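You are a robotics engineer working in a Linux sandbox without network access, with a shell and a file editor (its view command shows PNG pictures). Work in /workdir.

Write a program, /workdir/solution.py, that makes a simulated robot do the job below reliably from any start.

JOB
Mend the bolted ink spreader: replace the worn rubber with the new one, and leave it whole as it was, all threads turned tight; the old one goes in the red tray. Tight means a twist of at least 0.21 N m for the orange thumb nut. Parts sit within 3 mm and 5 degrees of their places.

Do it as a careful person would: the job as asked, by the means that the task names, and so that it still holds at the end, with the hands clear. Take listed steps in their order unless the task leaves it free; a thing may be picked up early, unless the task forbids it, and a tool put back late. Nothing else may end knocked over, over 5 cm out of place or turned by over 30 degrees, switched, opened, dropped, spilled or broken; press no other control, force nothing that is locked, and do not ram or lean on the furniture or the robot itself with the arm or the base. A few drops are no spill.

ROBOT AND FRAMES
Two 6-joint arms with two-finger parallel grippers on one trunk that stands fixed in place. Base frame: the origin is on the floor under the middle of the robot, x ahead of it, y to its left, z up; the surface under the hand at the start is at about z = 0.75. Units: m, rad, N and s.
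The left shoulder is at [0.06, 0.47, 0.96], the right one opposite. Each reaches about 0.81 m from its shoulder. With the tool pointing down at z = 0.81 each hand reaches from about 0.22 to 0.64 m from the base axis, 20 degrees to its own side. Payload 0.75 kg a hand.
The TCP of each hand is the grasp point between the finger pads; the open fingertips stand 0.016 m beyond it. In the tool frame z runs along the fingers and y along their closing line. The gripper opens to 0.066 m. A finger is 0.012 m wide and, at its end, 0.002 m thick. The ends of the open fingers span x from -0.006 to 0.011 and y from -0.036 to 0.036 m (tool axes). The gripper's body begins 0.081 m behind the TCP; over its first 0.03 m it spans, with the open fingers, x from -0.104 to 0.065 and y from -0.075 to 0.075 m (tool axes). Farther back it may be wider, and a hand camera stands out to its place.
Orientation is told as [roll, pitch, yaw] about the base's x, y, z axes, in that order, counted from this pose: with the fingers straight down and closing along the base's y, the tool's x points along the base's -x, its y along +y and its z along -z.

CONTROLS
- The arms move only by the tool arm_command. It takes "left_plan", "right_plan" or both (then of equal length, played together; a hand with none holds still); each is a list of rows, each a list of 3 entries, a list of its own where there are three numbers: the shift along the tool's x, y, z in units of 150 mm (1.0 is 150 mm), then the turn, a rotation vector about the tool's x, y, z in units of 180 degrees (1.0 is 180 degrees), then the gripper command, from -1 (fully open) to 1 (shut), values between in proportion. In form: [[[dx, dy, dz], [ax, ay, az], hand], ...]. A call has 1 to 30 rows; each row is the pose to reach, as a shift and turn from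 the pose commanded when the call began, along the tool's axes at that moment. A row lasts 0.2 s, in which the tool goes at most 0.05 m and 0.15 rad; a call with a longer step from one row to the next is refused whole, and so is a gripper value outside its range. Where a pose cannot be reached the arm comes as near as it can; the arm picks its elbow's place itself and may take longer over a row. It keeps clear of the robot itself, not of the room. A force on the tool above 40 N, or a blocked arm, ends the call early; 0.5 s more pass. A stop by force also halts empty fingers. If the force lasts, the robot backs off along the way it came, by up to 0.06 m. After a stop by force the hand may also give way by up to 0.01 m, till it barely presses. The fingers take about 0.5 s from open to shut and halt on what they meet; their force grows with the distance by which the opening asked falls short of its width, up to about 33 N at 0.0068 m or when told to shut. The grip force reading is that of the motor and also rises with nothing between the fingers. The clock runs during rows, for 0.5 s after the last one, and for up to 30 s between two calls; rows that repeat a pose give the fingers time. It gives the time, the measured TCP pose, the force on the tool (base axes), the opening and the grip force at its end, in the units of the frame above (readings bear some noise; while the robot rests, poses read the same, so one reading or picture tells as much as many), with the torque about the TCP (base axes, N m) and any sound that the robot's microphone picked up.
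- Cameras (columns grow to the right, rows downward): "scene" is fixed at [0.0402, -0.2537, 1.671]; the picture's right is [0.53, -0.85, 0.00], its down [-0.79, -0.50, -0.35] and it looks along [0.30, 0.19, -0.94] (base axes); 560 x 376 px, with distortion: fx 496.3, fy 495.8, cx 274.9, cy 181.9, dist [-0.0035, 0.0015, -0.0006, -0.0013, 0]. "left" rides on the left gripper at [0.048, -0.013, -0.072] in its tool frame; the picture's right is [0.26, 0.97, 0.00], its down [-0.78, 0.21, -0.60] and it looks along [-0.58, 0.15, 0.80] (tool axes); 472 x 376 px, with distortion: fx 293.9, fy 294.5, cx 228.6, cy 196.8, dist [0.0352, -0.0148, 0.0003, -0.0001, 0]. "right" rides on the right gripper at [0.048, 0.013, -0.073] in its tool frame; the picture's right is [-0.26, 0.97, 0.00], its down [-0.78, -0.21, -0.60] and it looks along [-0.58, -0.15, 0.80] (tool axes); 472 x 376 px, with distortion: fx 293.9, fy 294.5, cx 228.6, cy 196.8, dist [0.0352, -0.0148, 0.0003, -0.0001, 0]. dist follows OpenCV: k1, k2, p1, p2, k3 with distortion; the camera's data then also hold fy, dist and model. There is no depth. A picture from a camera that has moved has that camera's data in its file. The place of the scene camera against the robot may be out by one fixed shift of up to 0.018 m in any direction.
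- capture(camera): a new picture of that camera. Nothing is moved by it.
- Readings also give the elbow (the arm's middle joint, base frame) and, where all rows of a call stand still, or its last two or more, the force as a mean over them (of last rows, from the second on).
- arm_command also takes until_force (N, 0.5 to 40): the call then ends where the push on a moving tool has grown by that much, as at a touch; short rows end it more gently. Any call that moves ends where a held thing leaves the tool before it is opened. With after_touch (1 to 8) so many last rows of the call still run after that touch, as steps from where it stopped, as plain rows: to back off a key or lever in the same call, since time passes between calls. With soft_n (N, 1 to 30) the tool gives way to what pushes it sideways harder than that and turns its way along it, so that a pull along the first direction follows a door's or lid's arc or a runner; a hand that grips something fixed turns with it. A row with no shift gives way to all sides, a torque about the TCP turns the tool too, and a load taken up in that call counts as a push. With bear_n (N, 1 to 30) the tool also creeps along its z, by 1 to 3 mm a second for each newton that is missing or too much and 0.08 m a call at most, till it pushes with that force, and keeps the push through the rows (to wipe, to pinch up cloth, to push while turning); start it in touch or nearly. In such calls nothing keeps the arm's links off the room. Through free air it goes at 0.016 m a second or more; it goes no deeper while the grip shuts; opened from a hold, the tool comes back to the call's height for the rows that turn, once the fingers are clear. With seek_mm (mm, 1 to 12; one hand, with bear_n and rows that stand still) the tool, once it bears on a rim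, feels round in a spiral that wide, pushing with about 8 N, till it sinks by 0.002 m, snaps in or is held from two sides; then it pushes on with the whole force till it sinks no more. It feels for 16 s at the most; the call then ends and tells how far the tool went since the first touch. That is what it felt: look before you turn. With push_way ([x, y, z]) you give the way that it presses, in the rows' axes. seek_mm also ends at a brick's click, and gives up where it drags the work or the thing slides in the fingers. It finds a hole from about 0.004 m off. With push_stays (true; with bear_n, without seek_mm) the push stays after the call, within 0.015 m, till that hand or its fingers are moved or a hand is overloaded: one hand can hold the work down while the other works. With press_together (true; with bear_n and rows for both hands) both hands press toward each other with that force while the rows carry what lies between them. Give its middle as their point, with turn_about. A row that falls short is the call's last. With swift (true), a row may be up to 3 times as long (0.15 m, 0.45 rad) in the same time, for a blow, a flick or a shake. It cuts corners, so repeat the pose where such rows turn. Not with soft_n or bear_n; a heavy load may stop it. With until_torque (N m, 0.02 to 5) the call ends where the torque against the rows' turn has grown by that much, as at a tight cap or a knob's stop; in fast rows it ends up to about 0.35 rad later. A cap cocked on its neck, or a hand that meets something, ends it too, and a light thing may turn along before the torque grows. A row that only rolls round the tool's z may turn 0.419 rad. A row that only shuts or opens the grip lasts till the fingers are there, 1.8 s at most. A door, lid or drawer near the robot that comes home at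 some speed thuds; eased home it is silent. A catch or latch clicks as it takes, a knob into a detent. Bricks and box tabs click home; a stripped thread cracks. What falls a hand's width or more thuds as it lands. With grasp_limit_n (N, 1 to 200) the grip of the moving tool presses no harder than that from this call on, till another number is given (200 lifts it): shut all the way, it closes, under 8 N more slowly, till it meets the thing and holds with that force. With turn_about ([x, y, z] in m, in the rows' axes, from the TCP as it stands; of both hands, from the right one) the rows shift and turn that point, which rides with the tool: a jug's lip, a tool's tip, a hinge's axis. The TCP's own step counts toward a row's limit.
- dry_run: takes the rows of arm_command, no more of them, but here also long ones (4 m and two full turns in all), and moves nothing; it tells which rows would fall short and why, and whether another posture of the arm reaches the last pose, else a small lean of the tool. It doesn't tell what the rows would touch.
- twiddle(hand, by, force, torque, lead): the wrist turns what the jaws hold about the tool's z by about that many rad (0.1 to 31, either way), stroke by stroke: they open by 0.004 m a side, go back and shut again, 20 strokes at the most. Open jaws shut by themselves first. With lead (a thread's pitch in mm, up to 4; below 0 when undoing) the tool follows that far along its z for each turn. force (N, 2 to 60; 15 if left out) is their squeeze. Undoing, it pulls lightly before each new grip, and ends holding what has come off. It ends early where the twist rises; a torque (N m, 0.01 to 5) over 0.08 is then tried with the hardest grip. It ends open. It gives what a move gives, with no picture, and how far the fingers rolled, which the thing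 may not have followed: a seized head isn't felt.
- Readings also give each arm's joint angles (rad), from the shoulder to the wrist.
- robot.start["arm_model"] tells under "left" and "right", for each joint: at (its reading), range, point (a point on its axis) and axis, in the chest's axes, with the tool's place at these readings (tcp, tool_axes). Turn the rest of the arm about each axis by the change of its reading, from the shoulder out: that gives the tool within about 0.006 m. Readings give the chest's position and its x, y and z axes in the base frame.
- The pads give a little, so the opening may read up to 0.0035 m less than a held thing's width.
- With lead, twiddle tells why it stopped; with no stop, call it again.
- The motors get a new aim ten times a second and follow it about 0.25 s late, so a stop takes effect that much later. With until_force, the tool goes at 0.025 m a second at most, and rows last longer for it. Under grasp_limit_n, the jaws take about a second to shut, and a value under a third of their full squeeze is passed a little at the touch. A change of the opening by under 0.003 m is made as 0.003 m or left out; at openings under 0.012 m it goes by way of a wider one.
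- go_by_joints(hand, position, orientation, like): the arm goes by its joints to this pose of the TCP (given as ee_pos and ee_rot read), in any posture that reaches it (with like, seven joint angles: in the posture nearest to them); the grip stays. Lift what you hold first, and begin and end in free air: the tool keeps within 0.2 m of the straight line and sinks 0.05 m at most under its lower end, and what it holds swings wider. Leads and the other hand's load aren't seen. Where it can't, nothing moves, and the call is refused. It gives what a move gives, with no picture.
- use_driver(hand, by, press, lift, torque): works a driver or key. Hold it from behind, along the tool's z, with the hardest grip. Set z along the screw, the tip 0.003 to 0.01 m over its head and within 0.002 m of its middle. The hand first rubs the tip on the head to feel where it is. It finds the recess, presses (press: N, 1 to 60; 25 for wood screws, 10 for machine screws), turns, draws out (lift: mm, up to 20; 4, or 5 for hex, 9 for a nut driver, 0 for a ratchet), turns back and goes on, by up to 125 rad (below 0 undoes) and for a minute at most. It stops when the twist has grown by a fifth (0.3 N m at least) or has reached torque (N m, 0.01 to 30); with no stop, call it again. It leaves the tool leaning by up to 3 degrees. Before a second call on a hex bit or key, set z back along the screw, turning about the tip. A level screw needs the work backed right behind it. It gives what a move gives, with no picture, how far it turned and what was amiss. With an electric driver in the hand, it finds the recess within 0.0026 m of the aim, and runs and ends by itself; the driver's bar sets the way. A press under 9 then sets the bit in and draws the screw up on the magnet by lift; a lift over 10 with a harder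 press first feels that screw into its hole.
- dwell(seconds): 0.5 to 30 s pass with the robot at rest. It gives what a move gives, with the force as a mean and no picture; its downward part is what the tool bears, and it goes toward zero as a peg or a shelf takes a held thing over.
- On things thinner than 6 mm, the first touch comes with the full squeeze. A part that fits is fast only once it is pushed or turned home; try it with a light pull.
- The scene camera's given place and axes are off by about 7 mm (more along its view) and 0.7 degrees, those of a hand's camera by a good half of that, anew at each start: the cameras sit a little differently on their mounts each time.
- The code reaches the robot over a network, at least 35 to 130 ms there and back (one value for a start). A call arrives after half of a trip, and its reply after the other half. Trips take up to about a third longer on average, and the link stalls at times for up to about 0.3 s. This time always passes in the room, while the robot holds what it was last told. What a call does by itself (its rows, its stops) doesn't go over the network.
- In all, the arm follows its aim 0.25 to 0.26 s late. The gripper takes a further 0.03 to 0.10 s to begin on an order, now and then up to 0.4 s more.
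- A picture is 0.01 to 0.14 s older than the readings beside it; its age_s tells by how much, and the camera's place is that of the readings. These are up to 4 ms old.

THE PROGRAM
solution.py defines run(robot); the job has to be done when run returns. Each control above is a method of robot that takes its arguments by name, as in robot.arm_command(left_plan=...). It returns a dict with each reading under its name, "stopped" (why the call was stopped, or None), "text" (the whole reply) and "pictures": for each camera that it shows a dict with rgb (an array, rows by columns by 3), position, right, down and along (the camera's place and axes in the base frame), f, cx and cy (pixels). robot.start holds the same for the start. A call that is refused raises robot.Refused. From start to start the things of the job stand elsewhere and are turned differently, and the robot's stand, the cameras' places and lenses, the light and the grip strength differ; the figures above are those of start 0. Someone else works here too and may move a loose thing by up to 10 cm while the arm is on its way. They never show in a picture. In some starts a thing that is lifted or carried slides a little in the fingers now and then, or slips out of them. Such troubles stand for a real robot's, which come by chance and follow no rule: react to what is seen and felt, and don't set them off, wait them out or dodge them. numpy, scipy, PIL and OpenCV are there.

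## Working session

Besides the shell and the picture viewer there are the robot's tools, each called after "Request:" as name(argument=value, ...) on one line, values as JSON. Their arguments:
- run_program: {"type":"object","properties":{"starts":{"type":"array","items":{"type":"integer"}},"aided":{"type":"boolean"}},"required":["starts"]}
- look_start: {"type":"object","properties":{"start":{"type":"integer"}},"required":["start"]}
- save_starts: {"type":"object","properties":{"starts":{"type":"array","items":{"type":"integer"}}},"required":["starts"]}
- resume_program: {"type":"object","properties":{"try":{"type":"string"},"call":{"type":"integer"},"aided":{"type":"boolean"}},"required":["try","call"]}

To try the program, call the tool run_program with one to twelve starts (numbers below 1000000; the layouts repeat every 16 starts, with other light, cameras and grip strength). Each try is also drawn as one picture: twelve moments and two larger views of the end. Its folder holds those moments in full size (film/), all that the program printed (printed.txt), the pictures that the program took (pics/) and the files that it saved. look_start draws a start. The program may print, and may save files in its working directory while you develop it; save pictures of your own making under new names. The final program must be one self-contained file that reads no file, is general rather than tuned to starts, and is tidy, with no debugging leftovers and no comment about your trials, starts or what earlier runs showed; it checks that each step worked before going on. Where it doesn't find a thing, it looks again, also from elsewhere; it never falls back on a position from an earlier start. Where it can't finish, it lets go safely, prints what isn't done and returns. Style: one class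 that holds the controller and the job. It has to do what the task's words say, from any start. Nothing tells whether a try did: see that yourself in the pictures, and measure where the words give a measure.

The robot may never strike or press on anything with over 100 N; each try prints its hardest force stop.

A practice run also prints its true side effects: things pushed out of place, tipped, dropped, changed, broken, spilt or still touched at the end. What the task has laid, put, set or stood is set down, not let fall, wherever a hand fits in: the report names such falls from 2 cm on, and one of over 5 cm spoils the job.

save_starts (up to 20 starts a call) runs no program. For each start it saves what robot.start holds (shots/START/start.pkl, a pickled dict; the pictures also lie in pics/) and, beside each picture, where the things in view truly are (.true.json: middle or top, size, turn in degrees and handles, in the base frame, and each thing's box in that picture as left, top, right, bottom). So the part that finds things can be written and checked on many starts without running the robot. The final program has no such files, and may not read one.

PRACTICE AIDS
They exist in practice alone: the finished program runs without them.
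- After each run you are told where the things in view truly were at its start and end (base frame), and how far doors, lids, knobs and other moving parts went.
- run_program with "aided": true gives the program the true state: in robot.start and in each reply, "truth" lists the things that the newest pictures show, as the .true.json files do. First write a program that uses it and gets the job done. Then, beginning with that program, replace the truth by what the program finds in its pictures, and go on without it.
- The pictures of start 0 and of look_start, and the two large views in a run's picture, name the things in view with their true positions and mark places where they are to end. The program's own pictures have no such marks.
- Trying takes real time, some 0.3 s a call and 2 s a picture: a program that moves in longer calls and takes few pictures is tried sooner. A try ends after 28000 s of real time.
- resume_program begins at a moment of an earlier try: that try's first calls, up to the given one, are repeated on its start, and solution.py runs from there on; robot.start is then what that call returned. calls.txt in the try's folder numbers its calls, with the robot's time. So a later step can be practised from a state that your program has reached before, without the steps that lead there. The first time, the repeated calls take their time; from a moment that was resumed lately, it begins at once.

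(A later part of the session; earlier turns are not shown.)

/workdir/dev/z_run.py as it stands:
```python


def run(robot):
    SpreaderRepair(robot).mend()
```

```bash
cd /workdir; ls dev; wc -l dev/p*.py dev/c*.py dev/z_run.py; cat dev/build.py
```

```text
ba.py
base.py
build.py
c1_arm.py
c2_look.py
c3_hand.py
c4_job.py
core.py
d0_log.py
dv.py
e1.py
e10.py
e11.py
e12.py
e13.py
e14.py
e2.py
e20.py
e3.py
e4.py
e5.py
e6.py
e7.py
e8.py
e9.py
fit0.py
fits3.pkl
kin.py
mounts3.pkl
moves.pkl
p1_geo.py
p2_vis.py
p3_shapes.py
p4_kin.py
p5_things.py
play.py
plot.py
steps.pkl
t1.py
t10.py
t11.py
t12.py
t13.py
t14.py
t15.py
t16.py
t17.py
t18.py
t19.py
t2.py
t20.py
t21.py
t22.py
t23.py
t24.py
t25.py
t26.py
t27.py
t28.py
t29.py
t3.py
t30.py
t31.py
t32.py
t33.py
t34.py
t35.py
t36.py
t37.py
t38.py
t39.py
t4.py
t40.py
t41.py
t5.py
t6.py
t6b.py
t7.py
t8.py
t9.py
tools.py
traydata.pkl
z_run.py
    68 dev/p1_geo.py
   247 dev/p2_vis.py
    55 dev/p3_shapes.py
   129 dev/p4_kin.py
   116 dev/p5_things.py
    22 dev/play.py
    11 dev/plot.py
   210 dev/c1_arm.py
   146 dev/c2_look.py
   205 dev/c3_hand.py
   195 dev/c4_job.py
  1371 dev/core.py
     4 dev/z_run.py
  2779 total
import sys,glob,os
os.chdir('/workdir/dev')
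parts=['p1_geo.py','p2_vis.py','p3_shapes.py','p5_things.py','p4_kin.py']+sorted(glob.glob('c[0-9]*.py'))
s=''.join(open(p).read() for p in parts)
open('core.py','w').write(s)
if len(sys.argv)>1:
    if sys.argv[1]=='final': s+=open('z_run.py').read()
    else:
        s+=open('d0_log.py').read()+open(sys.argv[1]).read()
        s+='\nSTATE = %r\n'%(open(glob.glob('/workdir/runs/'+sys.argv[2])[0]).read() if len(sys.argv)>2 else None)
    open('/workdir/solution.py','w').write(s); compile(s,'s','exec')
```

```bash
cd /workdir/dev; cat c4_job.py
```

```text
    # ------------------------------------------------------------ the nut

    def nut_pose(self, arm, underside):
        """The tool round the nut on the stud, with the wrist rolled as it is."""
        height = self.spreader.frame[2, 3] + underside + self.nut.tips + 0.016
        return hand_pose(*self.nut.frame[:2, 3], height, heading(self.tool(arm)) + np.pi)

    def see_nut(self, arm):
        """Look at the nut on the stud from close above; returns the height of its underside."""
        self.open_to(arm, self.nut.opening)
        self.travel(arm, shift(z=0.025) @ self.nut_pose(arm, NUT_HOME))
        self.nut.sure = False
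        if not (self.sight(self.nut, self.look(arm), NEAR) and self.lies_at(self.nut, self.nut_seat)):
            raise Trouble("the thumb nut is not seen on the stud")
        return self.nut.frame[2, 3] - self.spreader.frame[2, 3]

    def grip_nut(self, arm, underside, wrist, force):
        """Wind the open hand back round the nut and grip it."""
        self.nut.sure = False
        self.open_to(arm, 0.04)
        self.roll(arm, wrist - self.wrist(arm))
        target = self.nut_pose(arm, underside)
        if length(gap(self.tool(arm), target)[:3]) > 6 * MM:
            self.move(arm, target, 7 * MM)
        self.settle(arm, target, 1.0 * MM, 1.5 * MM, tries=4)
        self.shut(arm, force)
        if not self.holds(arm, self.nut):
            raise Trouble("the thumb nut is not between the fingers")

    def nut_comes_off(self, arm):
        """Lift the gripped nut a little; if the spreader comes up with it, put it down again."""
        start, spreader = self.tool(arm), self.spreader.frame
        self.nut.frame = start @ inverse(hand_pose(0, 0, self.nut.tips + 0.016, np.pi / 2))
        self.take(arm, self.nut)
        self.draw_off(arm)
        seen = self.sight(self.spreader, self.check_hold(arm), NEAR)
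        free = not seen or seen.frame[2, 3] - spreader[2, 3] < 3 * MM
        self.spreader.frame = spreader
        if not free:
            self.creep(arm, start, start[:3, 3] - self.tool(arm)[:3, 3])
            self.open_to(arm, 0.04)
        return free

    def unscrew(self, arm):
        """Turn the nut off the stud; ends holding it."""
        underside = max(NUT_HOME, self.see_nut(arm) - 1.5 * MM)
        for stroke in range(12):
            self.grip_nut(arm, min(underside, NUT_FREE), SWING, 15 if stroke else 200)
            self.roll(arm, -2 * SWING)
            underside += PITCH * SWING / np.pi
            if underside > NUT_FREE + 0.5 * PITCH and self.nut_comes_off(arm):
                return
        raise Trouble("the thumb nut does not come off")

    def run_down(self, arm):
        """Turn the nut down with a light grip till it is snug, slowly toward the end."""
        underside = self.see_nut(arm)
        for stroke in range(10):
            self.grip_nut(arm, max(underside, NUT_HOME), -SWING, 15)
            if not stroke:
                self.move(arm, shift(z=-1.5 * MM) @ self.tool(arm))
            pace = 0.41 if underside > NUT_HOME + 2 * PITCH else 0.2
            if self.roll(arm, 2 * SWING, pace, until_torque=SNUG) or self.twist(arm) > SNUG:
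                return
            underside -= PITCH * SWING / np.pi
        raise Trouble("the thumb nut does not take its thread")

    def tighten(self, arm):
        """Turn the snug nut on in small steps, with the full grip, till it reads tight."""
        if self.see_nut(arm) > NUT_HOME + 2.5 * MM:
            raise Trouble("the thumb nut binds before it is down")
        self.grip_nut(arm, NUT_HOME, min(self.wrist(arm), 0.5), 200)
        twists = [0.0]
        for _ in range(28):
            self.roll(arm, 0.07 if twists[-1] < 0.75 * TIGHT else 0.035)
            twists.append(self.twist(arm))
            if np.mean(twists[-2:]) > TIGHT:
                return
        raise Trouble("the thumb nut does not get tight")

    def take_nut_off(self):
        if not self.working.held and self.lies_at(self.nut, self.nut_seat):
            self.spreader.shape, self.main.goal = spreader_shape(2), self.nut.rest
            self.unscrew(self.main)
        self.bring(self.nut, self.nut.rest)

    def put_nut_on(self):
        self.bring(self.nut, self.nut_seat)
        self.run_down(self.working)
        self.tighten(self.working)
        self.see_nut(self.working)

    # ------------------------------------------------------------ the handle

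    def reseat(self, arm):
        """Slide the handle, which has ridden up on the jig's blocks, back till it drops between them."""
        frame, middle = self.spreader.frame, np.array([0.031, 0, 0.013])
        self.handle.frame = frame @ shift(0.056, 0, 0.025)
        grips = [self.handle.frame @ grip for _, grip in sorted(self.grips(self.handle), key=lambda way: way[0])]
        grip = next((grip for grip in grips if within_reach(arm, self.raised(arm, grip))), None)
        if grip is None:
            raise Trouble("the handle is out of reach")
        self.open_to(arm, self.handle.opening)
        self.travel(arm, grip)
        self.settle(arm, self.raised(arm, grip), 1 * MM, 3 * MM)
        self.move(arm, grip, 7 * MM)
        self.shut(arm, 10)
        off = (carry(frame, middle) - middle) * [1, 1, 0]
        back = shift(*middle - 1.5 * MM * unit(off)) @ spin(z=-heading(frame)) @ shift(*-middle - off)
        self.move(arm, back @ grip, 1.5 * MM)
        self.open_to(arm, self.handle.opening)
        self.rise(arm)

    def inspect(self, layers):
        """See that the spreader, with this many parts on it, sits in its jig."""
        arm, used, self.spreader.shape = self.main, [], spreader_shape(layers)
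        for _ in range(4):
            target = self.viewpoint(arm, carry(self.spreader.frame, self.spreader.shape.marks), 0.085, used)
            if target is None:
                break
            used.append(target)
            self.travel(arm, target)
            if self.sight(self.spreader, self.look(arm), NEAR):
                if np.all(np.abs(gap(np.eye(4), self.spreader.frame)) < SEATED):
                    self.spreader.frame = levelled(self.spreader.frame @ shift(z=NUT_HOME))
                    return
                if len(used) > 1:
                    self.reseat(arm)
        raise Trouble("the spreader is not seen sitting in its jig")

    # ------------------------------------------------------------ the whole

    def set_out(self):
        """Where the parts are, where they are to go, and where they rest meanwhile, in front of the jig."""
        side = 1 if self.main.side == "left" else -1
        bench = SimpleNamespace(name="bench", shape=None, frame=np.eye(4), sure=True)
        self.nut.rest = make_goal(bench, turns_of(shift(-0.1, 0.075 * side), 8), (20, 20, 6, 200, 200, 500))
        self.bar.rest = make_goal(bench, turns_of(shift(-0.1, -0.025 * side), 2), (15, 15, 6, 100, 150, 200))
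        self.worn.rest = self.new.rest = make_goal(self.bar, turns_of(shift(z=0.01), 2), np.zeros(6))
        self.in_tray = make_goal(self.tray, turns_of(shift(z=0.004) @ spin(z=np.pi / 2), 2), (33, 22, 6, 70, 120, 500))
        self.rubber_seat = make_goal(self.spreader, [shift(-0.011, 0, 0.025)], (2.5, 2.5, 2.5, 30, 60, 35), 2.5)
        self.bar_seat = make_goal(self.spreader, turns_of(shift(z=0.034), 2), (2.5, 2.5, 2.5, 30, 80, 35))
        self.nut_seat = make_goal(self.spreader, turns_of(shift(z=NUT_FREE), 8), (3, 3, 8, 100, 100, 500))
        self.worn.frame, self.bar.frame = self.rubber_seat.places[0], self.bar_seat.places[0]
        self.nut.frame = shift(z=NUT_HOME)
        self.worn.sure = self.bar.sure = self.nut.sure = True

    def steps(self):
        return [("look over the bench", self.survey),
                ("find the spreader", self.find_bearings),
                ("take the thumb nut off", self.take_nut_off),
                ("check the spreader", lambda: self.inspect(2)),
                ("take the clamp bar off", lambda: self.bring(self.bar, self.bar.rest)),
                ("check the spreader", lambda: self.inspect(1)),
                ("lay the worn rubber in the red tray", lambda: self.bring(self.worn, self.in_tray)),
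                ("put the new rubber on", lambda: self.bring(self.new, self.rubber_seat)),
                ("put the clamp bar on", lambda: self.bring(self.bar, self.bar_seat)),
                ("screw the thumb nut on tight", self.put_nut_on),
                ("check the whole spreader", lambda: self.inspect(3))]

    def persist(self, step):
        """Do a step, beginning it anew after each mishap; returns whether it got done."""
        for attempt in range(8):
            try:
                if attempt and self.working:
                    self.recover(self.working)
                step()
                return True
            except (Trouble, self.robot.Refused) as error:
                self.note(error)
        return False

    def note(self, error):
        print("Mishap:", error)

    def stand_back(self):
        """Set down what is still held and take the hand away."""
        arm = self.working
        if arm is None:
            return
        if arm.held:
            self.set_down(arm)
        self.open_to(arm, max(0.04, self.width(arm)))
        self.park(arm)

    def mend(self):
        steps = self.steps()
        while steps and self.persist(steps[0][1]):
            steps.pop(0)
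        self.persist(self.stand_back)
        if steps:
            print("Not done:", "; ".join(words for words, _ in steps))
        else:
            print("The spreader is mended and the worn rubber lies in the red tray.")
```

```bash
cd /workdir/dev; cat c1_arm.py c2_look.py
```

```text
# ---------------------------------------------------------------- the job

CLEAR = 0.068                                                 # height that passes over everything at the jig
CLOSE = np.array([6 * MM, 6 * MM, 5 * MM, 0.02, 0.02, 0.05])  # doubts about a thing's pose
NEAR = np.array([0.012, 0.012, 0.012, 0.12, 0.1, 0.12])
LOOSE = np.array([0.015, 0.015, 0.02, 0.25, 0.3, 0.12])
LEVEL = np.array([1, 1, 4 * MM, 0.02, 0.02, 1])
IN_JIG = np.array([5 * MM, 5 * MM, 2 * MM, 0.012, 0.012, 0.04])
SEATED = np.array([3.5 * MM, 3.5 * MM, 3 * MM, 0.04, 0.06, 0.045])
BENCH_FRONT = -0.17
BENCH_SPOTS = [(0.0, 0.0), (0.0, 0.25), (0.0, -0.25), (0.0, 0.45), (0.0, -0.45)]
WELL_SEEN = 0.48
SWING = 2.75                                                  # the wrist's roll to either side in a stroke
PITCH = 1 * MM
SNUG, TIGHT = 0.1, 0.4                                        # torque readings, N m; they include the wrist's friction


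class Trouble(Exception):
    """A step did not work."""


class SpreaderRepair:
    """Arm control, perception and the job. Poses are in the spreader's frame: x away from the robot, z up."""

    def __init__(self, robot):
        self.robot = robot
        self.readings = dict(robot.start)
        self.arms = {side: make_arm(robot.start, side) for side in ("left", "right")}
        self.main = self.working = None
        self.spreader = make_thing("spreader", spreader_shape(3), solids=JIG_SOLIDS)
        self.handle = make_thing("handle", None, (40, 140, 16), 6, 52)
        self.tray = make_thing("red tray", tray_shape(), solids=TRAY_SOLIDS)
        self.nut = make_thing("thumb nut", nut_shape(), (27, 27, 16), 3, 44, (3, 6, 8, 100, 100, 400))
        self.bar = make_thing("clamp bar", slab_shape(24, 10, 0, STEEL, np.pi), (24, 140, 10), opening=40)
        self.worn, self.new = (make_thing(name, slab_shape(46, 9, 11, tint, 2 * np.pi), (46, 140, 9), opening=62)
                               for name, tint in (("worn rubber", OCHRE), ("new rubber", GREEN)))

    # ------------------------------------------------------------ readings

    def call(self, control, **arguments):
        reply = getattr(self.robot, control)(**arguments)
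        self.readings.update(reply)
        return reply

    def reading(self, arm, name):
        return np.array(self.readings[f"{arm.side}_{name}"], float)

    def width(self, arm):
        return float(self.reading(arm, "grip_width"))

    def read_pose(self, arm):
        axes = Rotation.from_euler("xyz", self.reading(arm, "ee_rot")).as_matrix()
        return pose(axes @ DOWNWARD[:3, :3], self.reading(arm, "ee_pos"))

    def joints(self, arm):
        """The joint readings, sharpened by the pose reading."""
        joints = self.reading(arm, "joint angles")[arm.used]
        frame, jacobian = forward(arm, joints)
        weights = 1 / np.repeat([0.2 * MM, 0.6 * MM], 3)
        matrix = np.vstack([jacobian * weights[:, None], np.eye(6) / (0.6 * MM)])
        error = np.r_[base_gap(frame, self.read_pose(arm)) * weights, np.zeros(6)]
        return joints + np.linalg.lstsq(matrix, error, rcond=None)[0]

    def tool(self, arm):
        return true_forward(arm, self.joints(arm))[0]

    def twist(self, arm):
        """The torque against tightening."""
        return float(self.reading(arm, "torque")[2])

    def wrist(self, arm):
        """The wrist's roll about the tool's z."""
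        return arm.handed * self.joints(arm)[5]

    # ------------------------------------------------------------ motion

    def command(self, arm, steps, **options):
        """Play steps (shift and turn along the tool's axes) from the pose last commanded."""
        rows = [[(step[:3] / 0.15).tolist(), (step[3:] / np.pi).tolist(), arm.grip] for step in steps]
        stopped = self.call("arm_command", **{f"{arm.side}_plan": rows}, **options)["stopped"]
        if stopped and "until_torque" not in options:
            raise Trouble(f"the {arm.side} arm was stopped: {stopped}")
        return stopped

    def path_to(self, arm, target, stride):
        """Joint readings along a straight line to the target, the wrist turning the way that it can."""
        joints, start = self.joints(arm), self.tool(arm)
        end = solve_joints(arm, target, joints)
        if end is None:
            raise Trouble(f"a place is out of the {arm.side} arm's reach")
        roll = arm.handed * (wrapped(end[5]) - joints[5])
        way = base_gap(start, target @ spin(z=-roll))
        count = int(max(1, np.ceil(length(way[:3]) / stride), np.ceil((length(way[3:]) + abs(roll)) / 0.12)))
        path = []
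        for part in np.arange(1, count + 1) / count:
            between = pose(turn(part * way[3:]) @ start[:3, :3], start[:3, 3] + part * way[:3]) @ spin(z=part * roll)
            joints = solve_joints(arm, between, joints)
            if joints is None:
                raise Trouble(f"a path leaves the {arm.side} arm's reach")
            path.append(joints)
        return path

    def follow(self, arm, path):
        """Lead the joints through a path, each a dead band ahead of where it is to be, then ease off."""
        last = self.joints(arm)
        origin, aims = forward(arm, last)[0], []
        reach = length((forward(arm, path[-1])[0][:3, 3] - arm.points[1])[:2])
        slack = (RAMP_SLACK if len(path) > 2 else STEP_SLACK) + reach * REACH_SLACK
        for joints in path:
            aims.append(joints + slack * np.clip((joints - last) * len(path) / (1.5 * MM), -1, 1))
            last = joints
        aims += [aims[-1], aims[-1], path[-1]]
        self.command(arm, [gap(origin, forward(arm, aim)[0]) for aim in aims])

    def move(self, arm, target, stride=0.03):
        for _ in range(5):
            path = self.path_to(arm, target, stride)
            self.follow(arm, path[:24])
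            if len(path) <= 24:
                return

    def settle(self, arm, target, aside=0.6 * MM, height=1.2 * MM, tries=6):
        """Inch onto a target, leaving small errors to the light joints; gives up if something is in the way."""
        scale, pressed = np.array([aside, aside, height, 0.012, 0.012, 0.007]), 0.0
        for attempt in range(tries):
            joints = self.joints(arm)
            frame, jacobian = true_forward(arm, joints)
            error = base_gap(frame, target) / scale
            pressed += error[2] * height
            if length(error[:2]) < 1 and np.abs(error[2:]).max() < 1 or attempt and pressed < -0.012:
                return
            matrix = np.vstack([jacobian / scale[:, None], np.diag([1, 2, 1, 0.5, 0.5, 0.3]) / 0.03])
            step = np.linalg.lstsq(matrix, np.r_[error, np.zeros(6)], rcond=None)[0]
            self.follow(arm, [joints + 0.8 * step * min(1.0, 0.03 / np.abs(step).max())])

    def creep(self, arm, target, way):
        """Go along a way to the target in short steps that mend sideways errors; stops where it is blocked."""
        left = count = int(max(1, round(length(way) / (3.5 * MM))))
        halts, lagging = 4 * (way[2] < 0), False
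        while left:
            joints = self.joints(arm)
            frame, jacobian = true_forward(arm, joints)
            step = 0.6 * base_gap(frame, shift(*-way * left / count) @ target)
            lagged, lagging = lagging, step[2] < -0.6 * 5.5 * MM
            if lagged and lagging:
                return
            if lagging:
                step[2] = -2 * MM
            elif halts and count - left < 3 and length(step[:2]) > 0.6 * 1.1 * MM:
                step[2], halts = max(step[2], 0), halts - 1
            else:
                step[:3], left = step[:3] + way / count, left - 1
            self.follow(arm, [joints + np.linalg.solve(jacobian, step)])

    def roll(self, arm, angle, pace=0.41, **options):
        """Turn the wrist alone."""
        count = max(1, int(np.ceil(abs(angle) / pace)))
        return self.command(arm, [np.r_[np.zeros(5), angle * (i + 1) / count] for i in range(count)], **options)

    def open_to(self, arm, width):
        arm.held, arm.grip = None, float(np.clip(1 - 2 * width / 0.066, -1, 1))
        self.command(arm, [np.zeros(6)] * 3)

    def shut(self, arm, force=200):
        arm.grip = 1.0
        self.command(arm, [np.zeros(6)] * 3, grasp_limit_n=force)

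    def raised(self, arm, target, height=CLEAR):
        """The target, lifted as far as needed for the fingertips and their load to be at this height."""
        points = np.array([(0, 0.033, 0.016), (0, -0.033, 0.016)])
        if arm.held:
            points = np.vstack([points, carry(arm.hold, arm.held.corners)])
        return shift(z=max(0.0, height - carry(target, points)[:, 2].min())) @ target

    def draw_off(self, arm):
        """If the held part is on the posts, draw it up off them.

        The hand bears a little away from the robot: a handle dragged up that way falls back into its jig.
        """
        x, y, z = (inverse(self.spreader.frame) @ self.tool(arm) @ arm.hold)[:3, 3]
        if abs(x + 5 * MM) < 0.012 and abs(y) < 8 * MM and z < STUD_TOP:
            way = self.spreader.frame[:3, 2] * (STUD_TOP + 2 * MM - z)
            self.creep(arm, shift(*way) @ shift(x=1 * MM) @ self.tool(arm), way)

    def rise(self, arm):
        """Go straight up till the hand and its load clear the bench."""
        if arm.held:
            self.draw_off(arm)
        target = self.raised(arm, self.tool(arm))
        for _ in range(3):
            if target[2, 3] - self.tool(arm)[2, 3] > 4 * MM:
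                self.move(arm, shift(z=2 * MM) @ target, 8 * MM if arm.held else 0.015)

    def travel(self, arm, target):
        """Go over the top of things to above the target, the other arm out of the way."""
        if self.working is not arm:
            self.park(self.other(arm))
            self.working = arm
        self.rise(arm)
        self.move(arm, self.raised(arm, target))

    def other(self, arm):
        return self.arms["right" if arm.side == "left" else "left"]

    def park(self, arm):
        sign = 1 if arm.side == "left" else -1
        self.rise(arm)
        self.move(arm, arm.base @ hand_pose(0.3, 0.44 * sign, TABLE + 0.24, -0.5 * sign), 0.04)

    # ------------------------------------------------------------ looking

    def view_of(self, arm, picture):
        """A hand camera's picture, with the camera's true place and the fingers masked out."""
        view = make_view(picture)
        if arm.fingers is None or arm.fingers.match < 0.85 and not arm.held:
            given, shape = inverse(view.camera) @ self.read_pose(arm), finger_shape(self.width(arm))
            guesses = search(view, shape, [shift(z=depth * MM) @ given for depth in (-6, 0, 6)], 40, 5)
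            fit = max((refine(view, shape, guess, given, firm(4 * MM, 0.005)) for guess in guesses),
                      key=lambda found: found.match)
            if arm.fingers is None or fit.match > arm.fingers.match:
                arm.fingers, arm.mount = fit, inverse(fit.place)
        view.joints, view.camera, arm.view = self.joints(arm), self.tool(arm) @ arm.mount, view
        for body in finger_bodies(self.width(arm)):
            cover(view, carry(inverse(arm.mount), body))
        return view

    def look(self, arm):
        """Take a picture; what the hand holds is measured in it and then masked out."""
        view = self.view_of(arm, self.call("capture", camera=arm.side)["pictures"][arm.side])
        if arm.held:
            shape = arm.held.shape
            if arm.held is self.worn or arm.held is self.new:
                shape = squeezed(shape, self.width(arm) + 0.6 * MM)
            view.held = fit_near(view, shape, self.tool(arm) @ arm.hold, arm.held.sway)
            if view.held:
                arm.hold = arm.mount @ view.held.place
            cover(view, carry(inverse(arm.mount) @ arm.hold, arm.held.corners))
        return view

    def sight(self, thing, view, doubt, around=None):
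        """Find a thing in a view: where it was, or else anywhere round a spot."""
        fit, most = None, np.inf
        if thing is self.tray:
            view, most = silhouettes(view, RED), LEVEL
        if thing.frame is not None:
            fit = (fit_near(view, thing.shape, thing.frame, np.minimum(doubt, most))
                   or doubt[0] > CLOSE[0] and fit_near(view, thing.shape, thing.frame, CLOSE))
        if around is not None and not (fit and fit.match > 0.85):
            heights = (0.0,) if thing is self.spreader or thing is self.tray else (0.008, 0.035)
            fit = best_of([fit] + [fit_wide(view, thing.shape, shift(*around, height), np.minimum(LOOSE, most))
                                   for height in heights])
        if fit and -0.04 < fit.frame[2, 3] < 0.07 and fit.frame[0, 3] > BENCH_FRONT + thing.shape.radius / 2:
            thing.frame, thing.sure = levelled(fit.frame) if thing is self.tray else fit.frame, True
            return fit
        return None

    def best_view(self, arm, marks, choices, used):
        """Of (cost, pose) choices, a reachable one that shows the marks and differs from those used."""
        here = self.tool(arm)

        def cost(choice):
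            price, target = choice
            seen = in_open_view(arm.view, project(arm.view, carry(inverse(target @ arm.mount), marks))).mean()
            alike = sum(np.exp(-length(gap(other, target) / ([0.08] * 3 + [0.9] * 3)) ** 2) for other in used)
            return (price - 6 * seen + 4 * alike + 100 * leaflet_overlap(target)
                    + 0.1 * length(gap(here, target)[3:]))

        return next((target for _, target in sorted(choices, key=cost)
                     if leaflet_overlap(target) < 0.01 and over_bench(arm, target) and within_reach(arm, target)), None)

    def viewpoint(self, arm, marks, height, used):
        """A pose for the empty hand to look at these marks from."""
        choices = [(8 * (abs(back - 0.02) + rise),
                    shift(*marks.mean(0)) @ hand_pose(0, 0, height + rise, yaw) @ shift(x=back))
                   for yaw in np.arange(24) * np.pi / 12 for back in (0.0, 0.03, 0.07, 0.12, 0.16, 0.2)
                   for rise in (0.0, 0.03, 0.06)]
        return self.best_view(arm, marks, choices, used)

    def look_round(self, thing, spot, used):
        """Look for a thing round a spot, with the nearer hand that can; returns the share of it that is seen."""
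        marks = np.r_[spot, 0.015] + patch((-80, 0, 80), (-80, 0, 80), 0) * MM
        for arm in sorted(self.arms.values(), key=lambda arm: shoulder_span(arm, marks[4])):
            target = self.viewpoint(arm, marks, 0.13, used)
            if target is not None:
                used.append(target)
                self.travel(arm, target)
                fit = self.sight(thing, self.look(arm), LOOSE, spot)
                return fit.share if fit else 0.0
        return 0.0

    def seek(self, thing):
        """Look for a thing where it was, then round about, then all over the bench; a glimpse gets a second look."""
        spots = BENCH_SPOTS + [(-0.1, y) for y in (0.0, 0.15, -0.15, 0.3, -0.3)]
        if thing.frame is not None:
            steps = [(0, 0), (0, 0), (0, 0.11), (0, -0.11), (-0.09, 0), (0.09, 0)]
            spots = [thing.frame[:2, 3] + step for step in steps] + spots
        used = []
        for spot in spots:
            share = self.look_round(thing, spot, used)
            if 0 < share < WELL_SEEN:
                share = self.look_round(thing, thing.frame[:2, 3], used)
            thing.sure = share >= WELL_SEEN
            if thing.sure:
                return
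        raise Trouble(f"the {thing.name} is nowhere to be seen")

    def survey(self):
        """Rough places of the spreader, the tray and the new rubber, from the first pictures."""
        pictures = self.robot.start["pictures"]
        views = [self.view_of(arm, pictures[side]) for side, arm in self.arms.items()] + [make_view(pictures["scene"])]
        views[2].camera = inverse(BENCH) @ views[2].camera
        reds = [silhouettes(view, RED) for view in views]
        for thing, height, sources in ((self.spreader, 0.0, views), (self.tray, 0.0, reds), (self.new, 0.012, views)):
            fits = (fit_wide(view, thing.shape, shift(x + 0.05, y, height), LOOSE)
                    for x, y in BENCH_SPOTS[:3] for view in sources)
            thing.frame = next((fit.frame for fit in fits if fit and fit.match > 0.82 and fit.share > WELL_SEEN), None)
        self.spreader.sure = self.spreader.frame is not None

    def take_bearings(self, arm):
        """Look at the spreader from several sides and fit the arm's model to what is seen."""
        used, sightings = [], []
        for _ in range(7):
            target = self.viewpoint(arm, carry(self.spreader.frame, self.spreader.shape.marks), 0.085, used)
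            if target is None:
                break
            used.append(target)
            self.travel(arm, target)
            fit = self.sight(self.spreader, self.look(arm), LOOSE, self.spreader.frame[:2, 3])
            if fit and fit.match > 0.75:
                sightings.append(fit)
                before = arm.base
                misfit = calibrate(arm, sightings)
                self.spreader.frame, used = np.eye(4), [arm.base @ inverse(before) @ target for target in used]
                if len(sightings) >= 3 and misfit < 6:
                    return
                if misfit >= 6:
                    sightings.pop(0)
        self.spreader.sure = False
        raise Trouble(f"the {arm.side} hand gets no good view of the spreader")

    def find_bearings(self):
        """Make the spreader the origin for both arms; the one nearer to it does most of the work."""
        if not self.spreader.sure:
            self.seek(self.spreader)
        origin = inverse(levelled(self.spreader.frame))
        for thing in (self.spreader, self.tray, self.new):
            if thing.frame is not None:
                thing.frame = origin @ (levelled(thing.frame) if thing is self.tray else thing.frame)
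        for arm in self.arms.values():
            arm.base = origin @ arm.base
        self.main, helper = sorted(self.arms.values(), key=lambda arm: shoulder_span(arm, np.zeros(3)))
        self.take_bearings(helper)
        self.take_bearings(self.main)
        self.set_out()
```

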